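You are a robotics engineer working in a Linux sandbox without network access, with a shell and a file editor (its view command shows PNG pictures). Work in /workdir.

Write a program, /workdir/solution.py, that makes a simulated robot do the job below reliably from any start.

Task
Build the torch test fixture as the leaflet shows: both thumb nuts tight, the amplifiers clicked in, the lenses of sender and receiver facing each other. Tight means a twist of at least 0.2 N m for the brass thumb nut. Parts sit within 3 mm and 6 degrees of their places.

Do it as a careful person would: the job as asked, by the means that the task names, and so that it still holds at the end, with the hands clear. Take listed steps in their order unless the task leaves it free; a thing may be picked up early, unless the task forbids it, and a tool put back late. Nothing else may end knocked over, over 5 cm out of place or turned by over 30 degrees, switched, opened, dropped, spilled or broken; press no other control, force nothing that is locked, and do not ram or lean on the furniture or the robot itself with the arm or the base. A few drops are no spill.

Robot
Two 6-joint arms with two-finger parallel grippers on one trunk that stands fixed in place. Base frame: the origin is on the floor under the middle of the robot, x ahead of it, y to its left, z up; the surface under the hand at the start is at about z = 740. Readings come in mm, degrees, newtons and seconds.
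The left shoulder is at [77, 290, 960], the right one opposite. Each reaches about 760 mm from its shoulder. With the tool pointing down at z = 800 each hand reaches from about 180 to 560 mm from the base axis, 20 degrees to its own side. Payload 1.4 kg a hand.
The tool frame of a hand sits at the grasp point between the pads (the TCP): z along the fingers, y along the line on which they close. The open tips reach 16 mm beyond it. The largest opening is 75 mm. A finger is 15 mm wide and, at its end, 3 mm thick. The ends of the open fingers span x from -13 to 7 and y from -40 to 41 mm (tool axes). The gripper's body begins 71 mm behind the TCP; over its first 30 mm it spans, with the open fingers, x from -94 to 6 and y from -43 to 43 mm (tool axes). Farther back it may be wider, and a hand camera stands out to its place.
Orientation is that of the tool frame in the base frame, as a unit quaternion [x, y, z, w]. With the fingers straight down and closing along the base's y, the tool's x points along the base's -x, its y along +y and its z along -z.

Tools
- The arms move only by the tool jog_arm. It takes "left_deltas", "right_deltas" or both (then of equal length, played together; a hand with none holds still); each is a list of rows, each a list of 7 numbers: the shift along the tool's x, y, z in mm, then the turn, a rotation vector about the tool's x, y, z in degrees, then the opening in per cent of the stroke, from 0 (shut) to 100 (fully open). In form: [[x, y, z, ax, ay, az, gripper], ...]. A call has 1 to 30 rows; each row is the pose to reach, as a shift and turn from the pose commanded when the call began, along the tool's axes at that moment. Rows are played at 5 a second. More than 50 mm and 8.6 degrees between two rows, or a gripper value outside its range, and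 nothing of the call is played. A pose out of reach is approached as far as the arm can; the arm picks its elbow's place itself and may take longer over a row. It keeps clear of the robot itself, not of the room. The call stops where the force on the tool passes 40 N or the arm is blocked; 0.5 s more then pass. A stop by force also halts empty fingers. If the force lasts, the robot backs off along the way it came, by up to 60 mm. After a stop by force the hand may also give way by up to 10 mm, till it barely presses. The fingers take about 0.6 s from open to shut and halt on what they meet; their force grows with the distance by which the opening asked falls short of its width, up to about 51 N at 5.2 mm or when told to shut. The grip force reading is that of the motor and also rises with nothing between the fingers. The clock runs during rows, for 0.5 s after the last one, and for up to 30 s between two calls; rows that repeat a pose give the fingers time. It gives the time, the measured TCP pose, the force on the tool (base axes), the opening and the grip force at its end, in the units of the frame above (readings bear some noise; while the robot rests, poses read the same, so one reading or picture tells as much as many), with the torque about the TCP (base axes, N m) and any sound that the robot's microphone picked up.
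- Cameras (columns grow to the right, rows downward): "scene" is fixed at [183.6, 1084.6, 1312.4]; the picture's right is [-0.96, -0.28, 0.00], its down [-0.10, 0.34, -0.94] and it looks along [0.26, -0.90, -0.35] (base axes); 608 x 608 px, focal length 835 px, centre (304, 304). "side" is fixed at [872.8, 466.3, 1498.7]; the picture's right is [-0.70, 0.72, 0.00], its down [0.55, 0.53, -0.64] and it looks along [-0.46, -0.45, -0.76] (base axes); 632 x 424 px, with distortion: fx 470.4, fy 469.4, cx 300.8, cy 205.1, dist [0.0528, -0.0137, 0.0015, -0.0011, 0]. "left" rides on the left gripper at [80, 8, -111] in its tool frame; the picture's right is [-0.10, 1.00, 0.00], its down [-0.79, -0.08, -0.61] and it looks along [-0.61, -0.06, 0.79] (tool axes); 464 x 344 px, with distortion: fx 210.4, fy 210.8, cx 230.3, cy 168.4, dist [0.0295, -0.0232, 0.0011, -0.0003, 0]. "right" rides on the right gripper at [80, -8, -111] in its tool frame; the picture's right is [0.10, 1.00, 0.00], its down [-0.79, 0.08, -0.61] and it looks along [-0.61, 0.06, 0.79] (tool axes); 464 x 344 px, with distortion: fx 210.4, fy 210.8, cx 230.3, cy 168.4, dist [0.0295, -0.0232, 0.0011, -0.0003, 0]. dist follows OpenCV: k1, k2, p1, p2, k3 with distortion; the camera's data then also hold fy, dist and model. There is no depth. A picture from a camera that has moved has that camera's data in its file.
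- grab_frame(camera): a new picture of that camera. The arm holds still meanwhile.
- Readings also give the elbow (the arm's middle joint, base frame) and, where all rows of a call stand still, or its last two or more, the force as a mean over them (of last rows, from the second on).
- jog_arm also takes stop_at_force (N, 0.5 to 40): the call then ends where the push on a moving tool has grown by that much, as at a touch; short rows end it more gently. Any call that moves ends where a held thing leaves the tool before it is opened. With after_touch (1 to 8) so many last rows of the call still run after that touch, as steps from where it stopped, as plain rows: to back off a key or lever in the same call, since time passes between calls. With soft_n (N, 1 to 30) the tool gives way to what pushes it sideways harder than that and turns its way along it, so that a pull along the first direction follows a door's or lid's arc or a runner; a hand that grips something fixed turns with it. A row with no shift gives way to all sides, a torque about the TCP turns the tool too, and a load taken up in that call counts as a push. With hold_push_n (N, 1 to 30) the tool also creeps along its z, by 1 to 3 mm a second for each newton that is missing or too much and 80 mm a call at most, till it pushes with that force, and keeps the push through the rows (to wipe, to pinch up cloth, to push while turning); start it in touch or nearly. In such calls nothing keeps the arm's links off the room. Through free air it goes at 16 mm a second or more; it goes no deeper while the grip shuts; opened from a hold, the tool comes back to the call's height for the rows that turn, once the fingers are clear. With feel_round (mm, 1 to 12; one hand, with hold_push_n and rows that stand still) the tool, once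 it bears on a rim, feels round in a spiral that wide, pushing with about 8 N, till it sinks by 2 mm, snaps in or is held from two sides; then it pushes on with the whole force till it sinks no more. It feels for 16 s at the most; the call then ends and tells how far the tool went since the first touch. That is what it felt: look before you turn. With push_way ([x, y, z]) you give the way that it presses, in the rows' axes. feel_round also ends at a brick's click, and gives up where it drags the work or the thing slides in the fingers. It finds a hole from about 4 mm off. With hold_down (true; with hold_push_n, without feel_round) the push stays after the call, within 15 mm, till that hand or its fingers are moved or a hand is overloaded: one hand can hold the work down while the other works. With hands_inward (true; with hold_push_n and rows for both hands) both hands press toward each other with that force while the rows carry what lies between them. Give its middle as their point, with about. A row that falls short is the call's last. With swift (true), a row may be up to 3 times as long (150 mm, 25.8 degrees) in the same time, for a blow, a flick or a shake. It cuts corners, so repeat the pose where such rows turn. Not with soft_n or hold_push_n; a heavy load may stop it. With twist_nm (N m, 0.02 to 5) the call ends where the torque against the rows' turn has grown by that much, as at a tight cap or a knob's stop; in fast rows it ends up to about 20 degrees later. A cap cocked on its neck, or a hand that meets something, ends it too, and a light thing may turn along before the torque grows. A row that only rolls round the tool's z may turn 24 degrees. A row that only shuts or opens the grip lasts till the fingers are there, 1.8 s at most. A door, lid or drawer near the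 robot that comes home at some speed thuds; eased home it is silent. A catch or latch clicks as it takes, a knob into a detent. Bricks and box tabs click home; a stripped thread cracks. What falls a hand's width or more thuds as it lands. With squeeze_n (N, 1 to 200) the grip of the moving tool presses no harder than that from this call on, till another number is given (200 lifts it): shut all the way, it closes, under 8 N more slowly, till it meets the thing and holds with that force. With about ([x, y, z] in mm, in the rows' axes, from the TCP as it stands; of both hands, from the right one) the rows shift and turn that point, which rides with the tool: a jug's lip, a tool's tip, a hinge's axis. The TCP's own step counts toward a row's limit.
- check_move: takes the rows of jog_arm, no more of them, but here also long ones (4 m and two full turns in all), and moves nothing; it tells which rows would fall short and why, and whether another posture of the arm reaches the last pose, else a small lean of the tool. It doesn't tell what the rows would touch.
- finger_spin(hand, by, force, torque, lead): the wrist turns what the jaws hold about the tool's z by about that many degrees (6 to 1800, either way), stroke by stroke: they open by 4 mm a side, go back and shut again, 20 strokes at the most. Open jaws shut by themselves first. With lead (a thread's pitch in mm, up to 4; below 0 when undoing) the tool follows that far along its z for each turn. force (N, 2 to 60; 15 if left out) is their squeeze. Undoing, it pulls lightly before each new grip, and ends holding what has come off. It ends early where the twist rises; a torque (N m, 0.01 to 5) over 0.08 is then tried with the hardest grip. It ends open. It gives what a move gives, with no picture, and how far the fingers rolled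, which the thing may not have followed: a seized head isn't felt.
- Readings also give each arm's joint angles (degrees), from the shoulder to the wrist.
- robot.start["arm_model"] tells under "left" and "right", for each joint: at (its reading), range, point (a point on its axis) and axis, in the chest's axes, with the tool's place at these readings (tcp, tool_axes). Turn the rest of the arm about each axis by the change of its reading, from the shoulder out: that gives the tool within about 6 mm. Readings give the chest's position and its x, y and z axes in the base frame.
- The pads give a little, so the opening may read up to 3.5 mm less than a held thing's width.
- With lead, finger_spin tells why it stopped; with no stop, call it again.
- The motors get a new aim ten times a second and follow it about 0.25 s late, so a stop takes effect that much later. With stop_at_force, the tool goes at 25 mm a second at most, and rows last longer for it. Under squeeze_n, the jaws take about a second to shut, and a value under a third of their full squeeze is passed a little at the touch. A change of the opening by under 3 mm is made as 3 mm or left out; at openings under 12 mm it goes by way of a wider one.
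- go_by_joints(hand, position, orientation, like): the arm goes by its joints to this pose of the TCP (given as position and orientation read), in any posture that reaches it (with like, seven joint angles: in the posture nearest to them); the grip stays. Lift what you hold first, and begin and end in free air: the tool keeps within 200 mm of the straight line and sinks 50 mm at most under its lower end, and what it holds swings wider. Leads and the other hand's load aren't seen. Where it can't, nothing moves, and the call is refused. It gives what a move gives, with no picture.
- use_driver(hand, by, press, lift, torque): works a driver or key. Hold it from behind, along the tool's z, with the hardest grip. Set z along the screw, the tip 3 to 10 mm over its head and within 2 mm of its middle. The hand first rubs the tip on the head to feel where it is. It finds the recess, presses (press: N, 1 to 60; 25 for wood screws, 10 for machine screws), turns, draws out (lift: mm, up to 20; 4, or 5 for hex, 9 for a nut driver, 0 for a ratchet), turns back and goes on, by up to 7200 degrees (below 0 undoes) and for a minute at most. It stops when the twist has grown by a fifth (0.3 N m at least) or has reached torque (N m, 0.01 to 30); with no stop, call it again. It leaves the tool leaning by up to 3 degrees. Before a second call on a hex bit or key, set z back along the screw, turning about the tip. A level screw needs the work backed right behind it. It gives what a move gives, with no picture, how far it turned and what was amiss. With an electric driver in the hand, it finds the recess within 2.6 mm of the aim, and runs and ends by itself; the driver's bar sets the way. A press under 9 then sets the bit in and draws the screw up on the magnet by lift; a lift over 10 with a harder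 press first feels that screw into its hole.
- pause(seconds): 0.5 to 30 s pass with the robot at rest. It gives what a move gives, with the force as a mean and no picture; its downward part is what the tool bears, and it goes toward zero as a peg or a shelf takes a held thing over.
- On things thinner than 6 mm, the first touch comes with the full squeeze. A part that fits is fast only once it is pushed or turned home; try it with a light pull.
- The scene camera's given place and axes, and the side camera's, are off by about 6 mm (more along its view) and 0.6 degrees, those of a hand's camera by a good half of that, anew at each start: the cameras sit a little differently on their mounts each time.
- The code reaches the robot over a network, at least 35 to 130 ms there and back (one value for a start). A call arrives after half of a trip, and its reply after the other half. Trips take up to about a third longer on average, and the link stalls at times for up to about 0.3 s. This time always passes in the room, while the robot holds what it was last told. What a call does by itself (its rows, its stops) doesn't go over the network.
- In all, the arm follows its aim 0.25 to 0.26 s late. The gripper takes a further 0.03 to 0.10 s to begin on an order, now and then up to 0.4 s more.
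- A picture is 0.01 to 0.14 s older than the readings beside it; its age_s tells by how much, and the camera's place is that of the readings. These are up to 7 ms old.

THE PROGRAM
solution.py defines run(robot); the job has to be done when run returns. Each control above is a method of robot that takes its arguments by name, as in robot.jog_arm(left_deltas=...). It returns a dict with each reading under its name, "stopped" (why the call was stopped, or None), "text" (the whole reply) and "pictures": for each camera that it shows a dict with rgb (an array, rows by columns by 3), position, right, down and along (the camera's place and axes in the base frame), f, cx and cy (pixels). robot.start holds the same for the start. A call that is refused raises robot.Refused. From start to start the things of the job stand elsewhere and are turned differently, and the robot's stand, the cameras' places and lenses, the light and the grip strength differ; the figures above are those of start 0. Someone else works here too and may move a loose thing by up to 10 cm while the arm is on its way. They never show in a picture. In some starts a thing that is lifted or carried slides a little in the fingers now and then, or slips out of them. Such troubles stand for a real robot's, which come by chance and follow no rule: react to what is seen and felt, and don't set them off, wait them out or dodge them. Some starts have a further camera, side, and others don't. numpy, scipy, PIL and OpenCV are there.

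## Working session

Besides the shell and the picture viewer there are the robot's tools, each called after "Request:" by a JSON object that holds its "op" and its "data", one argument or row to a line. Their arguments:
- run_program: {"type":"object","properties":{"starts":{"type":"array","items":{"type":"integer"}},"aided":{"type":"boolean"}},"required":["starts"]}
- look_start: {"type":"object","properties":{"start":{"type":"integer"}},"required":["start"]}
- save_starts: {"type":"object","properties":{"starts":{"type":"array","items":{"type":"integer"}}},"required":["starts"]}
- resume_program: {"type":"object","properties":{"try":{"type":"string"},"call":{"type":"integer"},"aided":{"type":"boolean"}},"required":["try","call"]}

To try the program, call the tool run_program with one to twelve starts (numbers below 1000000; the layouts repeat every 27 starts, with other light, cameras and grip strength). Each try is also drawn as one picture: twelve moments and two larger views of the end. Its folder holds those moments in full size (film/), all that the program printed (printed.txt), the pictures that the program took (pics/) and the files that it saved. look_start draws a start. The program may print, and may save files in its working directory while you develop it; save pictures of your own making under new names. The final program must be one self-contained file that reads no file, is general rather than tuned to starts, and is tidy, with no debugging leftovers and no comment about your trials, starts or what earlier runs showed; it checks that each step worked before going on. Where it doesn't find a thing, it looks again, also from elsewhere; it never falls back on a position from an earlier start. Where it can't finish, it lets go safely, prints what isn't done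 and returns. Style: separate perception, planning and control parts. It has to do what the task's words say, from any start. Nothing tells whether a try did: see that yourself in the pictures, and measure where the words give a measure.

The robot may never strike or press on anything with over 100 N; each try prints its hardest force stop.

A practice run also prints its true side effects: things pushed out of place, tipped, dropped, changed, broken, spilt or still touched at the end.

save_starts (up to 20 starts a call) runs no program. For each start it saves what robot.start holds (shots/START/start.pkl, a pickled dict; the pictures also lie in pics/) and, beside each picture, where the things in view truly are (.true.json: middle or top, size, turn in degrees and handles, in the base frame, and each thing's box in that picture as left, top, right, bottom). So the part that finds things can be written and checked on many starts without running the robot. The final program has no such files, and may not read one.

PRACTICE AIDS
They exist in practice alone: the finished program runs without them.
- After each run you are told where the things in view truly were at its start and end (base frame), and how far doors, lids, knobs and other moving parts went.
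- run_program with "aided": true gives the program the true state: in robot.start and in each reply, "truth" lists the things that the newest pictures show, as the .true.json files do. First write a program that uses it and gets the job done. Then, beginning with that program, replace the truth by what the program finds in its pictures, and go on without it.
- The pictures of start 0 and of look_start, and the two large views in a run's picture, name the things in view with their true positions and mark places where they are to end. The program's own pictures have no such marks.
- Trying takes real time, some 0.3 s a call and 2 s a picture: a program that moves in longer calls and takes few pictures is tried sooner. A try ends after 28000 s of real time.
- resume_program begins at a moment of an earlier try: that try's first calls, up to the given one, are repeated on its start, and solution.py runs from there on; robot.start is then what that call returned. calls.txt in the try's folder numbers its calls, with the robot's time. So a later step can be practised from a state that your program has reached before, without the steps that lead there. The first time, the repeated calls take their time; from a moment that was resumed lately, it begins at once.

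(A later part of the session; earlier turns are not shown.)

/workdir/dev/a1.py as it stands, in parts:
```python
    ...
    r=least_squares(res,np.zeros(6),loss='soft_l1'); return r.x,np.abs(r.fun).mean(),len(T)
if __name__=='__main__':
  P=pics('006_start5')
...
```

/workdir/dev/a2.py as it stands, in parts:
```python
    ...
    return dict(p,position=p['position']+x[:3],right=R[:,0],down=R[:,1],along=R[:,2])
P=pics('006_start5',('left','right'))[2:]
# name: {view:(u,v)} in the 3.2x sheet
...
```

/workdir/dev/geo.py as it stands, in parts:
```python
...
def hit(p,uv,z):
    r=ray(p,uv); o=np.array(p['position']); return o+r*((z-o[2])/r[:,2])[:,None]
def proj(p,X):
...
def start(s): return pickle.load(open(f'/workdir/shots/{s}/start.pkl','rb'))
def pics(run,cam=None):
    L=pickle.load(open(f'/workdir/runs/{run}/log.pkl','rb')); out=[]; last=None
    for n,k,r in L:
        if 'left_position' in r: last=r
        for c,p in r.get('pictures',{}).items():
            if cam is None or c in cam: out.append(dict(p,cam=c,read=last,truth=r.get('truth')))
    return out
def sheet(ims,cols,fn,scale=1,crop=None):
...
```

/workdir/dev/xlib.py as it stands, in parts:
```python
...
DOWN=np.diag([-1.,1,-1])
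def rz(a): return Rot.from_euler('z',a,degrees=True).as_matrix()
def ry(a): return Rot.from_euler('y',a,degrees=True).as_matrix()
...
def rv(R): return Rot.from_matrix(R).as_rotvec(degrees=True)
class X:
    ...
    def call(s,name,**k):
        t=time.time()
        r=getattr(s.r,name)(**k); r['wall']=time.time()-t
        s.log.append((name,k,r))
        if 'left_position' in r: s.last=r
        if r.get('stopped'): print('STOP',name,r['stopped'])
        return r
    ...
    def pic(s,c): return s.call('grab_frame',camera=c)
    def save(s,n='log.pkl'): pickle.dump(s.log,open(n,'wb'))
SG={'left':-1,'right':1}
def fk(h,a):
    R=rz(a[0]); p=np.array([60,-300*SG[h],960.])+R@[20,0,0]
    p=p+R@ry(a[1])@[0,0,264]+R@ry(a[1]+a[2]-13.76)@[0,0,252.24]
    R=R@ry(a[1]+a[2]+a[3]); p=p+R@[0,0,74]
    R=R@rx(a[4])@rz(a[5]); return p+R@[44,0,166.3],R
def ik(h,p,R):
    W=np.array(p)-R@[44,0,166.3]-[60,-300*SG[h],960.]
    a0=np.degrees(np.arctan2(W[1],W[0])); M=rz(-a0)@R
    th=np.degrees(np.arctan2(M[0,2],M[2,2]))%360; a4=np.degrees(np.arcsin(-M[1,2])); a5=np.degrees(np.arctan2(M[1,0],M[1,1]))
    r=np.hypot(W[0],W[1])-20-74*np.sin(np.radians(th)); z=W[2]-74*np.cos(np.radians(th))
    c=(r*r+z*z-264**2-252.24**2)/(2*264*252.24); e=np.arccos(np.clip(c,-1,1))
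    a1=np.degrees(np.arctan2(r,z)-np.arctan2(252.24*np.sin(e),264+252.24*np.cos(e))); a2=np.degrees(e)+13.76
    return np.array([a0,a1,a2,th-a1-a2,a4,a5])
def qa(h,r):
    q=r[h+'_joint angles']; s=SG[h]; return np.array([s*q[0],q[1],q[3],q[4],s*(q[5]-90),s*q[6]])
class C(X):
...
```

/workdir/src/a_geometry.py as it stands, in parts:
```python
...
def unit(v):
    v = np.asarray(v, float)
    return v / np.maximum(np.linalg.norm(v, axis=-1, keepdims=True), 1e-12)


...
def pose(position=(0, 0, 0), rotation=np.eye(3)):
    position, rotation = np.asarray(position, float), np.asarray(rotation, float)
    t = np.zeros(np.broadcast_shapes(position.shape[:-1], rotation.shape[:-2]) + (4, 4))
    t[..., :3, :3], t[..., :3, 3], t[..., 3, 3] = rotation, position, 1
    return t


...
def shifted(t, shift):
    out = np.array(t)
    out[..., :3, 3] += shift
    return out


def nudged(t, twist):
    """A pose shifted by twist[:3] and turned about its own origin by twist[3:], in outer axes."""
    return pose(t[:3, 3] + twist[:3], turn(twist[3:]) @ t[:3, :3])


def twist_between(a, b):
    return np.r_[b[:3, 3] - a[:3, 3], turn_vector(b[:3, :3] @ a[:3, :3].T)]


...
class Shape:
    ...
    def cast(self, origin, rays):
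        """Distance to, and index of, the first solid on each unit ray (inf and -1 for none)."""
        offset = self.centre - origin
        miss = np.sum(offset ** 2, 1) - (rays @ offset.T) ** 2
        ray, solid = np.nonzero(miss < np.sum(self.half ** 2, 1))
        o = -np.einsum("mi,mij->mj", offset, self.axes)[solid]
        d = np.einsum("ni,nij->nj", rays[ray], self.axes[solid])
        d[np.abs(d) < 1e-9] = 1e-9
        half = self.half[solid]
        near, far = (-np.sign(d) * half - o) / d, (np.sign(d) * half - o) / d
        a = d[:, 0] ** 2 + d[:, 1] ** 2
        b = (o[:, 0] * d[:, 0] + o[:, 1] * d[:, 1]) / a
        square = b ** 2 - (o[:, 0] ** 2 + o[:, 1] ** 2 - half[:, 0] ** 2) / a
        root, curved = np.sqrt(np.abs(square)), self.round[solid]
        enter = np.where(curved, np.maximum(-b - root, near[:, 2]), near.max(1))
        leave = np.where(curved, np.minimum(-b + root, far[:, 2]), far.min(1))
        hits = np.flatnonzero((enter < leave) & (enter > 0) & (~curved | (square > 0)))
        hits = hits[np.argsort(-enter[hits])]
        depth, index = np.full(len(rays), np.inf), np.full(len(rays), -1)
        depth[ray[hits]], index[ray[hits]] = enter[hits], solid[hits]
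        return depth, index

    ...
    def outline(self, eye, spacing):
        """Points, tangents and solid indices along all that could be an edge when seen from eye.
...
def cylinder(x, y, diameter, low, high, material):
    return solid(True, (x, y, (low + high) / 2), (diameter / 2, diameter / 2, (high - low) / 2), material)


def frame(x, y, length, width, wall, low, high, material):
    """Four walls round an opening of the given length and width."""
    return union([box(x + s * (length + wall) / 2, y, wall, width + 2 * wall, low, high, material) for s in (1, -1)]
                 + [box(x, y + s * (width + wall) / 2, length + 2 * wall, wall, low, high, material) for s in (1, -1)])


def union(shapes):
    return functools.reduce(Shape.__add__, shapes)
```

```bash
cd /workdir; cat > src/c_vision.py <<'E'
# ----------------------------------------------------------------------------
# Perception: pictures and the edges of known solids in them
# ----------------------------------------------------------------------------
class View:
    """A picture with its lens and the camera's pose (x right, y down, z along)."""

    def __init__(self, picture, balance=np.ones(3)):
        self.raw = np.asarray(picture["rgb"])[..., :3]
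        self.height, self.width = self.raw.shape[:2]
        self.focal = np.array([picture["f"], picture.get("fy", picture["f"])], float)
        self.middle = np.array([picture["cx"], picture["cy"]], float)
        self.lens = np.array(picture.get("dist", np.zeros(5)), float)
        self.given = pose(picture["position"], Rotation.from_matrix(
            np.stack([picture["right"], picture["down"], picture["along"]], 1)).as_matrix())
        self.pose = self.given
        self.free = np.ones((self.height, self.width), np.uint8)
        self.set_balance(balance)

    def set_balance(self, balance):
        self.balance = balance
        self.image = cv2.GaussianBlur(self.raw.astype(np.float32) * balance.astype(np.float32), (0, 0), 0.5)

    @property
    def eye(self):
        return self.pose[:3, 3]

    def depth(self, points):
        return (points - self.eye) @ self.pose[:3, 2]

    def project(self, points):
        local = (np.asarray(points, float) - self.eye) @ self.pose[:3, :3]
        depth = np.maximum(local[..., 2], 1e-3)
        x, y = np.clip(local[..., 0] / depth, -9, 9), np.clip(local[..., 1] / depth, -9, 9)
        k1, k2, p1, p2, k3 = self.lens
        r2 = np.minimum(x * x + y * y, 2.2)
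        radial = 1 + r2 * (k1 + r2 * (k2 + r2 * k3))
        bent = np.stack([x * radial + 2 * p1 * x * y + p2 * (r2 + 2 * x * x),
                         y * radial + 2 * p2 * x * y + p1 * (r2 + 2 * y * y)], -1)
        return bent * self.focal + self.middle

    def rays(self, pixels):
        matrix = np.array([[self.focal[0], 0, self.middle[0]], [0, self.focal[1], self.middle[1]], [0, 0, 1]])
        flat = cv2.undistortPoints(np.asarray(pixels, float).reshape(-1, 1, 2), matrix, self.lens)[:, 0]
        return unit(np.c_[flat, np.ones(len(flat))]) @ self.pose[:3, :3].T

    def on_level(self, pixels, height):
        rays = self.rays(pixels)
        return self.eye + rays * ((height - self.eye[2]) / np.minimum(rays[:, 2], -1e-3))[:, None]

    def shows(self, pixels, border=2):
        """Whether pixels lie in the picture and clear of the camera's own gripper."""
        u, v = np.round(pixels[..., 0]).astype(int), np.round(pixels[..., 1]).astype(int)
        inside = (u >= border) & (v >= border) & (u < self.width - border) & (v < self.height - border)
        return inside & (self.free[np.clip(v, 0, self.height - 1), np.clip(u, 0, self.width - 1)] > 0)

    def sample(self, pixels, image=None):
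        image = self.image if image is None else image
        flat = pixels.reshape(-1, 2).astype(np.float32)
        padded = np.zeros((len(flat) // 1024 + 1, 1024, 2), np.float32)
        padded.reshape(-1, 2)[:len(flat)] = flat
        values = cv2.remap(image, padded, None, cv2.INTER_LINEAR, borderMode=cv2.BORDER_REPLICATE)
        return values.reshape((-1,) + image.shape[2:])[:len(flat)].reshape(pixels.shape[:-1] + image.shape[2:])


@dataclass
class Edges:
    """Points on a shape's outline, with the colour step that each should show in the picture."""
    points: np.ndarray
    across: np.ndarray
    contrast: np.ndarray
    material: np.ndarray
    found: np.ndarray = None
    weight: np.ndarray = None

    def __len__(self):
        return len(self.points)


def visible_edges(view, shape, others=None, spacing=3.0):
    """The edges of shape that the view shows, given the other solids round it."""
    scene = shape if others is None else shape + others
    points, tangents, owner = shape.outline(view.eye, spacing / view.focal[0])
    keep = view.shows(view.project(points)) & (view.depth(points) > 30)
    points, tangents, owner = points[keep], tangents[keep], owner[keep]
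    rays, distance = unit(points - view.eye), np.linalg.norm(points - view.eye, axis=1)
    side = unit(np.cross(rays, tangents))
    step = side * 0.35 / view.focal[0]
    depth, index = scene.cast(view.eye, unit(np.r_[rays - step, rays + step]))
    depth, index = depth.reshape(2, -1), index.reshape(2, -1)
    slack = 1.0 + distance * 0.01
    own = (index == owner) & (np.abs(depth - distance) < 4 * slack)
    flip = own[1] & ~own[0]
    side[flip] *= -1
    beyond_index, beyond_depth = np.where(flip, index[0], index[1]), np.where(flip, depth[0], depth[1])
    inner = shape.material[owner]
    outer = np.where(beyond_index >= 0, scene.material[beyond_index], MATERIAL["room"])
    keep = (own[0] != own[1]) & (beyond_depth > distance - slack) & (CONTRAST[inner, outer].any(1))
    return Edges(points[keep], side[keep], CONTRAST[inner[keep], outer[keep]], inner[keep])


def edge_normals(view, edges):
    """The edges' pixels, their outward normals there, and the pixel shift along these per mm in space."""
    pixels = view.project(edges.points)
    local = view.project(edges.points[:, None] + np.eye(3) * 0.1) - pixels[:, None]
    tangent = np.einsum("nij,ni->nj", local, np.cross(edges.across, unit(edges.points - view.eye)))
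    normal = unit(tangent[:, ::-1] * [1, -1])
    normal *= np.sign(np.einsum("nij,ni,nj->n", local, edges.across, normal))[:, None]
    return pixels, normal, np.einsum("nij,nj->ni", local, normal) * 10


def edge_profiles(view, edges, pixels, normal, reach):
    """How strongly the expected colour step shows at each half pixel along the normals."""
    offsets = np.arange(-reach - 1, reach + 1.01, 0.5)
    line = pixels[:, None] + normal[:, None] * offsets[:, None]
    sideways = (normal[:, ::-1] * [1, -1])[:, None]
    colours = sum(view.sample(line + s * sideways) for s in (-1, 0, 1)) / 3
    signal = np.einsum("nkc,nc->nk", colours, edges.contrast)
    level = (colours[:, :-3] + colours[:, 3:]).mean(2) / 2 + 25
    slope = (signal[:, :-3] - signal[:, 3:])
    clear = view.shows(line, 0)
    return (offsets[:-3] + offsets[3:]) / 2, slope * (clear[:, :-3] & clear[:, 3:]), level


def match_edges(view, edges, reach):
    """Look for each edge within reach pixels of where it should be."""
    pixels, normal, _ = edge_normals(view, edges)
    offsets, slope, level = edge_profiles(view, edges, pixels, normal, reach)
    peak = (slope[:, 1:-1] >= slope[:, :-2]) & (slope[:, 1:-1] > slope[:, 2:]) & (
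        np.minimum(slope[:, :-2], slope[:, 2:]) > 0)
    strength = np.clip(slope[:, 1:-1] / level[:, 1:-1] / 0.12, 0, None) * peak
    best = np.argmax(np.sqrt(strength) * np.exp(-0.5 * (offsets[1:-1] / reach) ** 2), 1)
    rows = np.arange(len(edges))
    before, top, after = (slope[rows, best + k] for k in range(3))
    fine = 0.25 * (after - before) / np.maximum(2 * top - before - after, 1e-6)
    edges.found = pixels + normal * (offsets[best + 1] + np.clip(fine, -0.25, 0.25))[:, None]
    edges.weight = np.clip((strength[rows, best] - 0.15) / 0.85, 0, 1)
    return edges


def edge_equations(view, edges, centre, scale):
    """Normal equations for the twist (mm, degrees about centre) that takes the edges to where they were found."""
    pixels, normal, gradient = edge_normals(view, edges)
    error = np.sum((edges.found - pixels) * normal, 1)
    weight = edges.weight / (1 + (error / scale) ** 2) ** 2
    jacobian = np.c_[gradient, np.radians(np.cross(edges.points - centre, gradient))]
    return jacobian.T * weight @ jacobian, jacobian.T * weight @ error, weight
E
cat > src/b_things.py <<'E'
COLOURS = dict(table=(190, 190, 165), mat=(105, 105, 110), base=(155, 160, 160), black=(45, 45, 45),
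               steel=(190, 190, 190), room=(0, 0, 0), plate=(60, 60, 60), hole=(20, 20, 20), cradle=(105, 105, 110))
MATERIAL = {name: i for i, name in enumerate(COLOURS)}
def contrast_table():
    rgb = np.array(list(COLOURS.values()), float)
    step = rgb[:, None] - rgb[None]
    table = unit(step) * (np.linalg.norm(step, axis=2, keepdims=True) > 20) / np.sqrt(3)
    table[:, MATERIAL["room"]] = 0
    return table
CONTRAST = contrast_table()
E
cat > src/0_head.py <<'E'
"""Builds the torch test fixture with two arms."""
import functools
import itertools
from dataclasses import dataclass, field

import cv2
import numpy as np
from scipy.spatial.transform import Rotation

E
cat > dev/load.py <<'E'
import glob,sys,types
src=''.join(open(f).read()+'\n\n' for f in sorted(glob.glob('/workdir/src/*.py')))
open('/workdir/dev/built.py','w').write(src)
sys.path.insert(0,'/workdir/dev')
from built import *
from geo import pics,sheet,start,pickle,json
def overlay(v,E,s=3,col=(255,0,255),im=None):
    if im is None: im=cv2.resize(v.raw,None,fx=s,fy=s,interpolation=cv2.INTER_CUBIC)
    P=E.points if hasattr(E,'points') else E
    for u in v.project(P): cv2.circle(im,tuple(np.round(((u+.5)*s-.5)*16).astype(int).tolist()),12,col,-1,cv2.LINE_AA,4)
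    return im
E
cat > dev/a3.py <<'E'
from load import *
D=dict(bl=110,bw=270,bz=760,mx0=-205,mx1=75,my0=-282,my1=290,sx0=-31,sx1=31,sy=-101,si=19,so=27,sz=772,ax=-41,ay0=15,ay1=85,ai=15,aj=41,aw=3,az=764,
 px=-150,py=0,hb=32,hh=26,hy=28,hs=7,hx=17,hyy=76,ux0=0,ux1=34,uy0=-36,uy1=116,ud=5,ul=803,us=790)
def model(d):
    d=types.SimpleNamespace(**d)
    S=[box((d.mx0+d.mx1)/2,(d.my0+d.my1)/2,d.mx1-d.mx0,d.my1-d.my0,740,748,'mat'),box(0,0,d.bl,d.bw,748,d.bz,'base')]
    S+=[frame(x,d.sy,d.si,d.si,(d.so-d.si)/2,d.bz,d.sz,'black') for x in (d.sx0,d.sx1)]
    S+=[frame(d.ax,y,d.ai,d.aj,d.aw,d.bz,d.az,'black') for y in (d.ay0,d.ay1)]
    S+=[box(d.px,d.py,56,176,760,768,'plate')]
    S+=[cylinder(d.px+a*d.hx,d.py+b*d.hyy,d.hs,767,768.05,'hole') for a in(1,-1) for b in(1,-1)]
    S+=[cylinder(d.px,d.py+d.hy,d.hb,767,768.05,'hole'),cylinder(d.px,d.py-d.hy,d.hh,767,768.05,'hole')]
    S+=[cylinder(x,y,d.ud,d.bz,z,'steel') for x,y,z in((d.ux0,d.uy0,d.us),(d.ux1,d.uy0,d.ul),(d.ux0,d.uy1,d.ul),(d.ux1,d.uy1,d.us))]
    return union(S)
TAB=box(0,0,900,1600,700,740,'table')
def mask(v):
    cv2.fillPoly(v.free,[np.array([(178,130),(40,240),(60,344),(420,344),(420,235),(292,125),(283,140),(283,235),(190,235),(190,150)])],0)
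def locate(v,S,prior,sig=np.array([8,8,8,3,3,3.]),reaches=(14,10,7,5,3,2,2)):
    for reach in reaches:
        E=match_edges(v,visible_edges(v,S,TAB),reach)
        for it in range(3):
            H,g,w=edge_equations(v,E,v.eye,max(reach*0.4,0.6)); k=1/(0.5+reach*.3)**2
            x=np.linalg.solve(H*k+np.diag(sig**-2.),-g*k-twist_between(prior,v.pose)/sig**2); v.pose=nudged(v.pose,x)
    return E,w
if __name__=='__main__':
  V=[]
  for run,P in (('006_start5',(410,10)),('006_start4',(460,110)),('006_start3',(510,-40))):
    for p in pics(run,('left','right'))[2:]:
        v=View(p); mask(v); v.given=v.pose=shifted(v.given,[-P[0],-P[1],0]); v.p=p; v.run=run; v.P=P
        best=None; S=model(D)
        for a in (-3,0,3):
          for b in (-3,0,3):
            v.pose=nudged(v.given,[0,0,-5,a,b,0]); E,w=locate(v,S,v.given,reaches=(10,6,3,2))
            if best is None or w.sum()>best[0]: best=(w.sum(),v.pose,len(w))
        v.pose=best[1]; print(run,p['cam'],int(best[0]),best[2],twist_between(v.given,v.pose)); V.append(v)
  pickle.dump(V,open('/workdir/dev/V.pkl','wb'))
  sheet([overlay(v,visible_edges(v,S,TAB),2)[:380] for v in V[:16:2]],2,'a')
E
cd dev; time python3 a3.py
```

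```text
006_start5 left 304 608 [ 6.1 -4.6 -1.8  1.2 -0.9  0.2]
006_start5 left 348 670 [ 9.4 -7.  -4.5  1.3  0.   0.6]
006_start5 left 276 610 [-0.8 -9.3 -5.6  1.3 -2.2  0.5]
006_start5 left 355 770 [ 5.1 -6.7 -0.6  0.1  0.4  0.3]
006_start5 left 363 740 [ 9.7 -5.9 -4.1  1.7  0.4  0.1]
006_start5 left 331 520 [ 1.7 -7.8 -5.8  0.1 -2.   0.8]
006_start5 left 320 631 [-2.4 -4.9 -0.9 -0.  -0.9  0.9]
006_start5 left 311 550 [-1.1 -6.6 -2.8  1.2 -2.3  0.2]
006_start5 left 161 295 [13.7 -8.8 -3.3  1.9  1.5  0.6]
006_start5 right 245 513 [ 7.2 -1.6 -0.7  0.6  1.7 -1.6]
006_start5 right 354 638 [10.8 -3.9 -8.2  1.5  2.1 -1.3]
006_start5 right 253 604 [ 0.1 -4.2 -8.6  1.3  0.1 -1.1]
006_start5 right 339 705 [11.  -0.7 -5.5  0.7  3.4 -1.3]
006_start5 right 277 625 [ 8.3  1.6 -5.1 -0.   2.  -1.4]
006_start5 right 356 561 [ 2.7 -4.7 -5.9  1.6  0.8 -0.6]
006_start5 right 375 781 [ 3.7 -1.1 -7.   1.   1.7 -0.4]
006_start5 right 200 441 [ 1.8 -2.8 -2.4  1.1  0.4 -1.1]
006_start5 right 80 281 [  3.4   5.5 -11.4   2.3   0.6  -0.8]
006_start4 left 290 613 [13.1 -3.8  7.2  3.7  4.8  0.7]
006_start4 left 310 701 [15.8 -2.8  3.2  3.8  5.3  0.9]
006_start4 left 275 605 [ 8.1 -2.4  2.1  4.9  2.4  0.8]
006_start4 left 260 778 [8.5 2.9 1.6 3.2 2.6 0.8]
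006_start4 left 407 765 [17.3 -7.4 -8.   4.8  5.3  0.4]
006_start4 left 330 611 [ 4.3 -2.7 -3.5  4.   3.2  2.6]
006_start4 left 413 781 [ 3.2  3.  -0.9  3.6  4.9  1.8]
006_start4 left 249 516 [ 6.5 -6.7  5.4  3.4  3.8  0.9]
006_start4 left 75 403 [ 6.5 -2.6 -1.3  1.6  5.7  1. ]
006_start4 right 235 555 [ 9.4 -2.2 -0.   1.3  1.7 -0.2]
006_start4 right 251 605 [ 0.5  1.2  2.5  0.4  0.6 -0.4]
006_start4 right 419 706 [-5.   2.8 -0.5  0.   1.1  0. ]
006_start4 right 368 799 [-3.1 -6.5 -1.4  0.4  2.   0.3]
006_start4 right 190 476 [ 0.9  3.2  6.9  0.1  0.9 -0.5]
006_start3 left 314 522 [11.1  2.7 -1.2  4.6  3.4 -2.3]
006_start3 left 383 717 [11.9  1.4 -5.9  2.5  0.8 -3.4]
006_start3 left 254 485 [ 6.3  4.9 -3.   1.2  1.6 -4.1]
006_start3 right 237 508 [17.1 -5.   4.2 -2.1  3.5  0.4]
006_start3 right 255 616 [ 3.7 -5.7 -3.8 -2.   0.3  0.6]
006_start3 right 331 681 [22.5  1.4  3.1 -2.4  4.   0.2]
006_start3 right 300 621 [ 9.4  1.3 -4.3 -3.1  3.7  0.6]
006_start3 right 340 564 [ 6.2 -7.5 -2.  -2.   1.7 -0.2]
006_start3 right 345 726 [11.  -2.8 -2.5 -1.7  2.4 -0. ]
006_start3 right 177 404 [ 7.1 -1.7  1.6 -2.   1.4  0.5]
real	0m10.173s
user	0m10.060s
sys	0m0.300s
```

View /workdir/v/a.png

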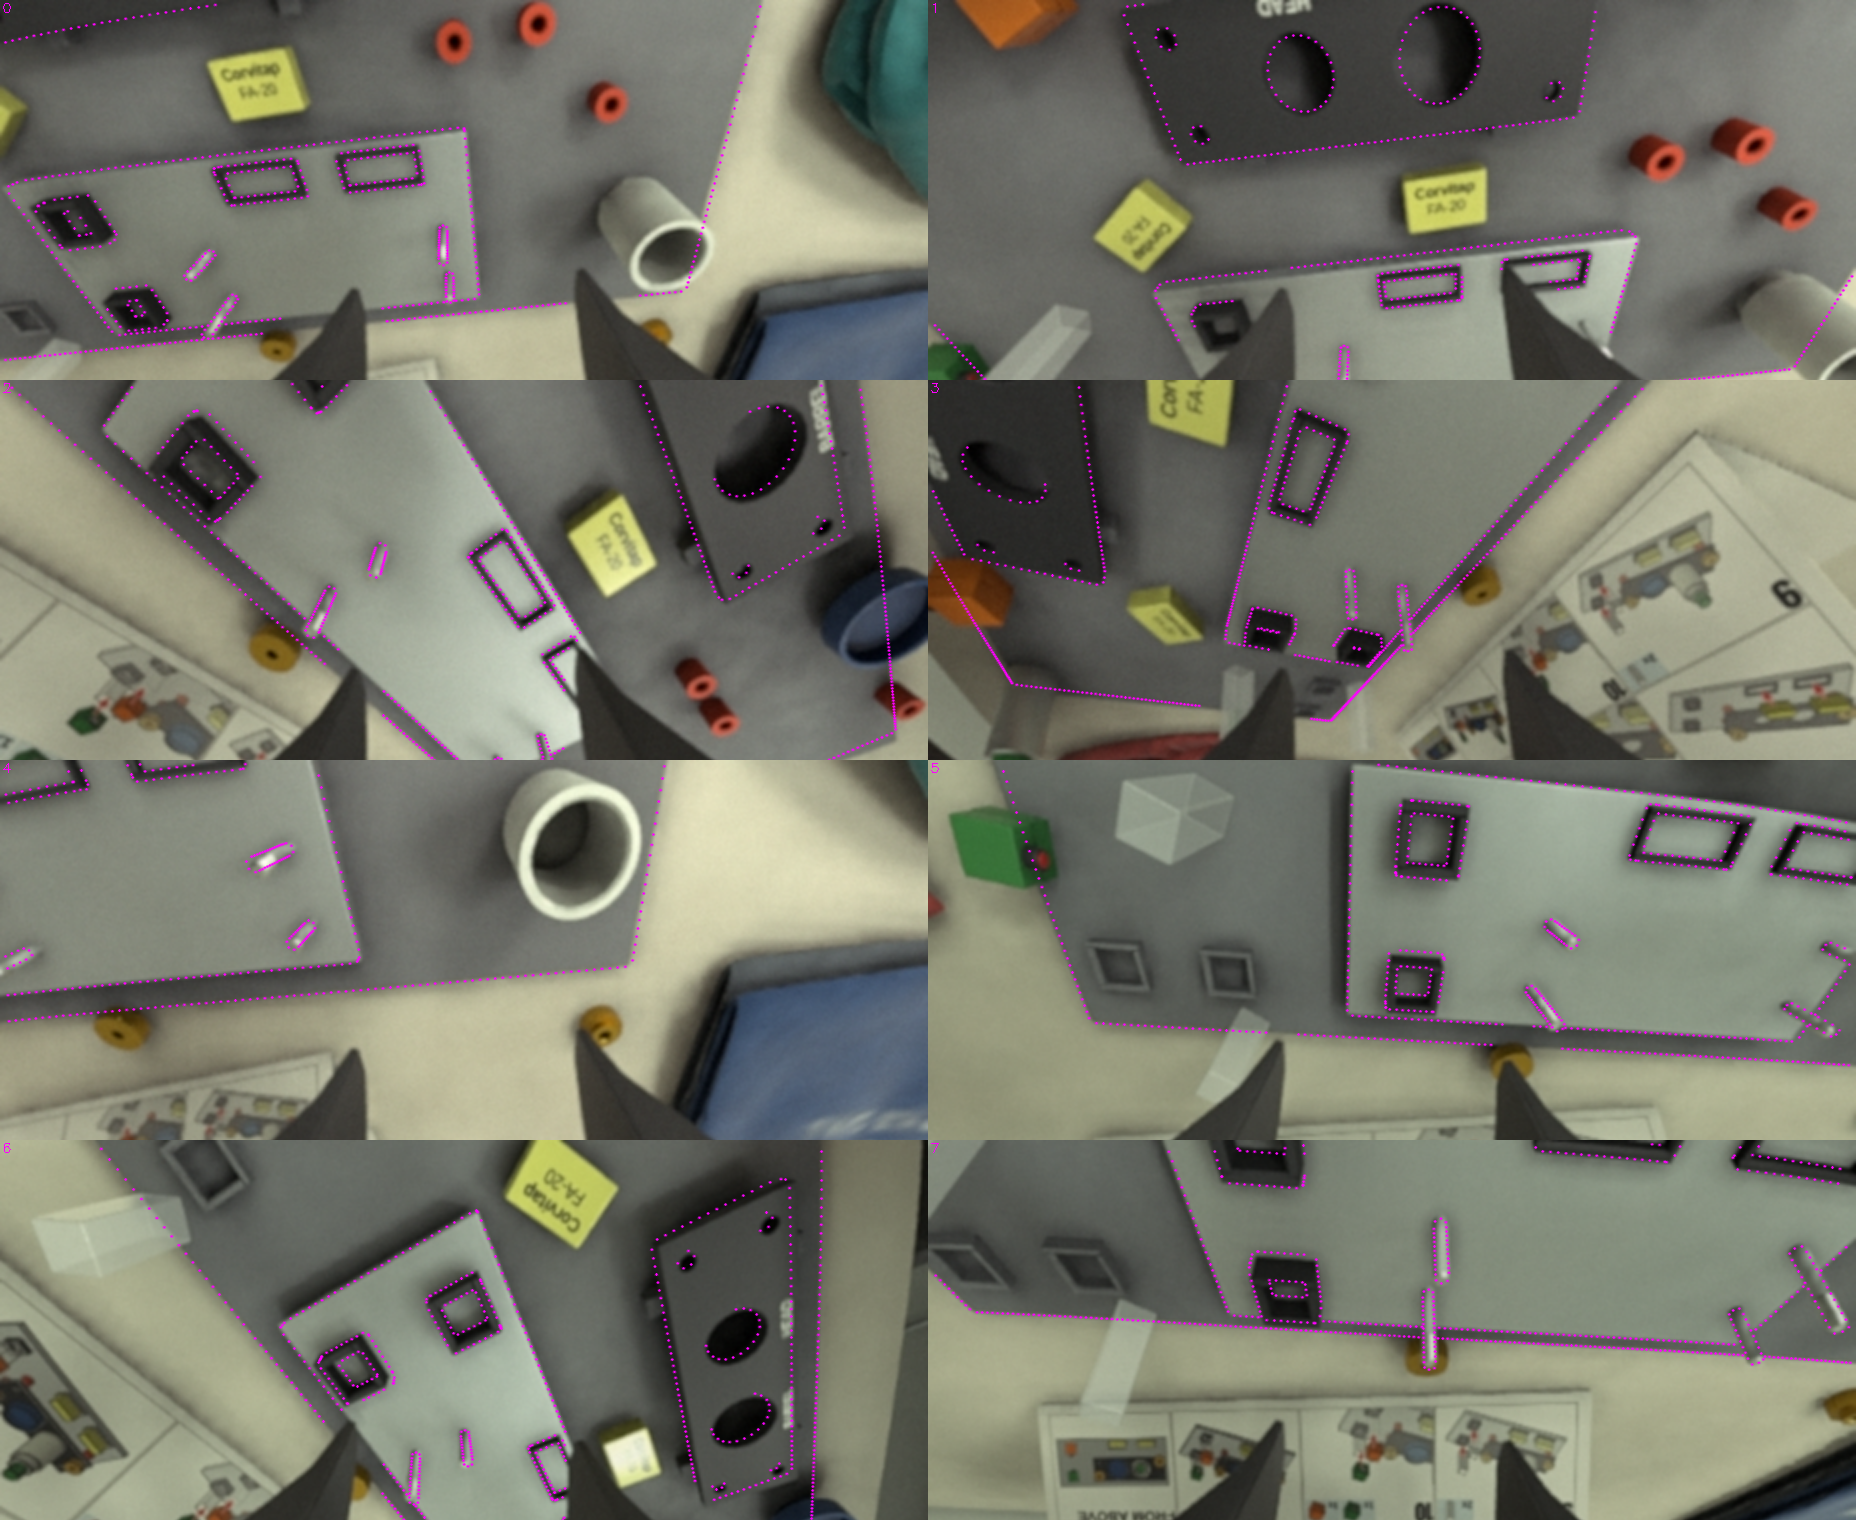

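```bash
cd /workdir; python3 - <<'E'
import re
s=open('src/c_vision.py').read()
s=s.replace("    material: np.ndarray\n    found","    owner: np.ndarray\n    found").replace("outer[keep]], inner[keep])","outer[keep]], owner[keep])")
open('src/c_vision.py','w').write(s)
s=open('dev/a3.py').read()
s=s.replace("box(0,0,d.bl,d.bw,748,d.bz,'base')","box(0,0,d.bl-.02,d.bw-.02,748,d.bz-.1,'cradle'),box(0,0,d.bl,d.bw,d.bz-.1,d.bz,'base')")
open('dev/a3.py','w').write(s)
E
cat > dev/ba.py <<'E'
from load import *
def bundle(V,model,D,fixed,others,rounds=(3,2,2,1.5,1.5),camsig=np.array([8,8,8,3,3,3.]),dsig=3.,spacing=3.):
    D=dict(D); names=[k for k in D if k not in fixed]; n=len(names); D0=dict(D)
    for reach in rounds:
        S=model(D); Ss=[model({**D,k:D[k]+0.01}) for k in names]
        H=np.eye(n)/dsig**2; g=np.array([D0[k]-D[k] for k in names])/dsig**2; back=[]; tot=0; se=0
        for v in V:
            E=match_edges(v,visible_edges(v,S,others(v) if callable(others) else others,spacing),reach)
            px,nm,gr=edge_normals(v,E); e=np.sum((E.found-px)*nm,1); w=E.weight/(1+(e/max(.6,reach*.35))**2)**2/0.5**2
            o=E.owner; loc=np.einsum('ni,nij->nj',E.points-S.centre[o],S.axes[o])/S.half[o]
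            Jd=np.stack([np.sum((T.centre[o]+np.einsum('nij,nj->ni',T.axes[o],loc*T.half[o])-E.points)*gr,1)*100 for T in Ss],1)
            Jc=-np.c_[gr,np.radians(np.cross(E.points-v.eye,gr))]
            A=Jc.T*w@Jc+np.diag(camsig**-2); B=Jc.T*w@Jd; a=Jc.T*w@e-twist_between(v.given,v.pose)/camsig**2
            Ai=np.linalg.inv(A); H+=Jd.T*w@Jd-B.T@Ai@B; g+=Jd.T*w@e-B.T@Ai@a; back.append((Ai,B,a)); tot+=w.sum(); se+=(w*e*e).sum()
        x=np.linalg.solve(H,g)
        for v,(Ai,B,a) in zip(V,back): v.pose=nudged(v.pose,Ai@(a-B@x))
        for k,d in zip(names,x): D[k]+=d
    sd=np.sqrt(np.diag(np.linalg.inv(H)))
    print('rms',np.sqrt(se/tot).round(3),'n',int(tot*.25),', '.join(f'{k}={D[k]:.2f}({s:.2f})' for k,s in zip(names,sd)))
    return D
E
cat > dev/a4.py <<'E'
from ba import *
from a3 import *
V=pickle.load(open('V.pkl','rb'))
D=bundle(V,model,D,['hyy','bz'],TAB,rounds=(4,3,3,2,2,2,2))
for run in ('006_start5','006_start4','006_start3'): bundle([v for v in V if v.run==run],model,D,['hyy','bz'],TAB,rounds=(2,2,2))
pickle.dump(V,open('V2.pkl','wb'))
E
cd dev; python3 a3.py >/dev/null; python3 a4.py
```

```text
rms 0.238 n 15969 bl=112.40(0.06), bw=271.05(0.12), mx0=-200.28(0.08), mx1=77.76(0.04), my0=-288.09(0.15), my1=288.71(0.14), sx0=-32.65(0.03), sx1=33.55(0.04), sy=-100.60(0.05), si=19.07(0.06), so=26.59(0.03), sz=773.96(0.06), ax=-41.71(0.03), ay0=14.96(0.04), ay1=85.28(0.05), ai=15.15(0.03), aj=41.32(0.05), aw=2.74(0.02), az=765.71(0.06), px=-150.32(0.06), py=-0.08(0.04), hb=34.06(0.06), hh=28.04(0.06), hy=28.08(0.03), hs=6.15(0.07), hx=16.95(0.04), ux0=-1.76(0.04), ux1=32.60(0.05), uy0=-34.06(0.04), uy1=116.84(0.06), ud=3.32(0.03), ul=803.29(0.17), us=791.12(0.14)
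rms 0.229 n 6832 bl=112.49(0.10), bw=271.18(0.20), mx0=-200.04(0.14), mx1=77.91(0.07), my0=-288.77(0.24), my1=288.69(0.24), sx0=-32.70(0.05), sx1=33.59(0.06), sy=-100.62(0.08), si=19.04(0.08), so=26.59(0.05), sz=773.82(0.09), ax=-41.70(0.05), ay0=15.06(0.06), ay1=85.38(0.09), ai=15.10(0.05), aj=41.29(0.08), aw=2.75(0.03), az=765.53(0.09), px=-150.38(0.11), py=0.04(0.07), hb=34.20(0.09), hh=28.06(0.09), hy=28.01(0.05), hs=5.92(0.12), hx=17.03(0.07), ux0=-1.87(0.06), ux1=32.51(0.07), uy0=-33.99(0.06), uy1=116.93(0.10), ud=3.25(0.04), ul=803.24(0.25), us=791.04(0.21)
rms 0.231 n 5645 bl=112.62(0.10), bw=271.11(0.19), mx0=-200.08(0.13), mx1=77.80(0.07), my0=-288.13(0.25), my1=288.52(0.21), sx0=-32.66(0.06), sx1=33.54(0.07), sy=-100.62(0.08), si=18.99(0.11), so=26.56(0.05), sz=773.99(0.10), ax=-41.80(0.05), ay0=14.85(0.06), ay1=85.20(0.08), ai=15.25(0.05), aj=41.31(0.08), aw=2.68(0.04), az=765.77(0.09), px=-150.43(0.11), py=-0.21(0.07), hb=34.08(0.09), hh=27.93(0.10), hy=28.09(0.05), hs=6.15(0.12), hx=16.99(0.07), ux0=-1.84(0.07), ux1=32.45(0.08), uy0=-34.12(0.06), uy1=116.83(0.10), ud=3.35(0.05), ul=802.77(0.26), us=790.99(0.22)
rms 0.21 n 3981 bl=112.17(0.12), bw=270.50(0.21), mx0=-199.94(0.14), mx1=77.68(0.08), my0=-288.44(0.25), my1=288.49(0.27), sx0=-32.72(0.06), sx1=33.54(0.07), sy=-100.38(0.09), si=19.16(0.10), so=26.66(0.06), sz=774.10(0.10), ax=-41.70(0.06), ay0=15.25(0.09), ay1=85.24(0.13), ai=15.10(0.08), aj=41.26(0.12), aw=2.83(0.06), az=765.83(0.13), px=-150.22(0.12), py=0.12(0.09), hb=34.26(0.12), hh=28.26(0.11), hy=28.03(0.06), hs=6.37(0.15), hx=16.97(0.08), ux0=-1.93(0.10), ux1=32.22(0.11), uy0=-33.80(0.09), uy1=116.48(0.13), ud=3.14(0.06), ul=802.26(0.37), us=790.79(0.28)
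```

```bash
cd /workdir
cat > dev/e1.py <<'E'
def jto(x,h,q,hold=2,g=None):
    p0,R0=x.cmd[h]; q0=ik(h,p0,R0)
    if g is not None: x.g[h]=g
    for n in range(1,60):
        P=[fk(h,q0+(q-q0)*i/n) for i in range(n+1)]
        if all(np.linalg.norm(a[0]-b[0])<45 and np.linalg.norm(rv(a[1].T@b[1]))<8.3 for a,b in zip(P,P[1:])): break
    P=P[1:]+[P[-1]]*hold
    for i in range(0,len(P),30):
        p0,R0=x.cmd[h]
        r=x.call('jog_arm',**{h+'_deltas':[[*map(float,R0.T@(p-p0)),*map(float,rv(R0.T@R)),x.g[h]] for p,R in P[i:i+30]]})
        x.cmd[h]=P[i:i+30][-1]
    r['cmd']=(h,*x.cmd[h]); r['dq']=qa(h,r)-q
    for k in r:
        if 'reach' in k: print(k,r[k])
    return r
def run(robot):
    x=C(robot); T=robot.start['truth']; t0=time.time()
    pl=[t for t in T if t['name']=='nest plate'][0]['centre']; o=np.array([pl[0]+150,pl[1],0])
    rng=np.random.default_rng(int(abs(T[0]['centre'][0])))
    park={h:np.array([-SG[h]*35.,-5,100,80,0,0]) for h in SG}
    jto(x,'right',park['right'])
    for h in SG:
        tg=[np.array(t['centre']) for t in T if (t['centre'][1]-o[1])*SG[h]<30]*2+[o+[rng.uniform(-30,30),rng.uniform(-110,120),765] for i in range(12)]
        Q=[]
        for c in tg:
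            for k in range(4000):
                R=rz(rng.uniform(-100,100))@ry(-rng.uniform(-20,42))@DOWN
                a=np.radians(rng.uniform(8,28)); d=R@np.array([-np.sin(a),rng.uniform(-.3,.3),np.cos(a)])
                p=c-d*rng.uniform(150,240+k*.05)-R@[80,0,-111]
                q=ik(h,p,R)
                pts=np.array([p+R@v for v in ([0,0,16],[-94,60,-71],[-94,-60,-71],[95,0,-111])])
                if pts[:,2].min()<862 or q[2]<25 or q[2]>150 or abs(q[3])>84 or abs(q[5])>112 or abs(q[4])>70: continue
                if (pts[:,0]-(o[0]+60+(pts[:,2]-740)*.5)).max()>0 or pts[:,0].min()<170: continue
                Q.append(q); break
        q=ik(h,*x.cmd[h])
        while Q:
            i=np.argmin([np.abs((a-q)*[2,2,2,1,1,.7]).max() for a in Q]); n=Q.pop(i)
            lo=min(min((fk(h,q+(n-q)*s)[0]+fk(h,q+(n-q)*s)[1]@v)[2] for v in ([0,0,16],[95,0,-111])) for s in np.linspace(0,1,9))
            if lo<858: jto(x,h,(q+n)/2-[0,8,0,0,0,0],hold=0)
            q=n; jto(x,h,q,hold=3); x.pic(h)
        jto(x,h,park[h]+[0,0,0,-50,0,0])
        for g in (0,40,100): jto(x,h,park[h]+[0,0,0,-50,0,0],g=g,hold=5); x.pic(h)['tag']='open'
    x.pic('scene'); x.pic('side') if 'side' in robot.start['pictures'] else 0
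    x.save(); print('wall',time.time()-t0)
E
cat dev/xlib.py dev/e1.py > solution.py
```

```text
(no output)
```

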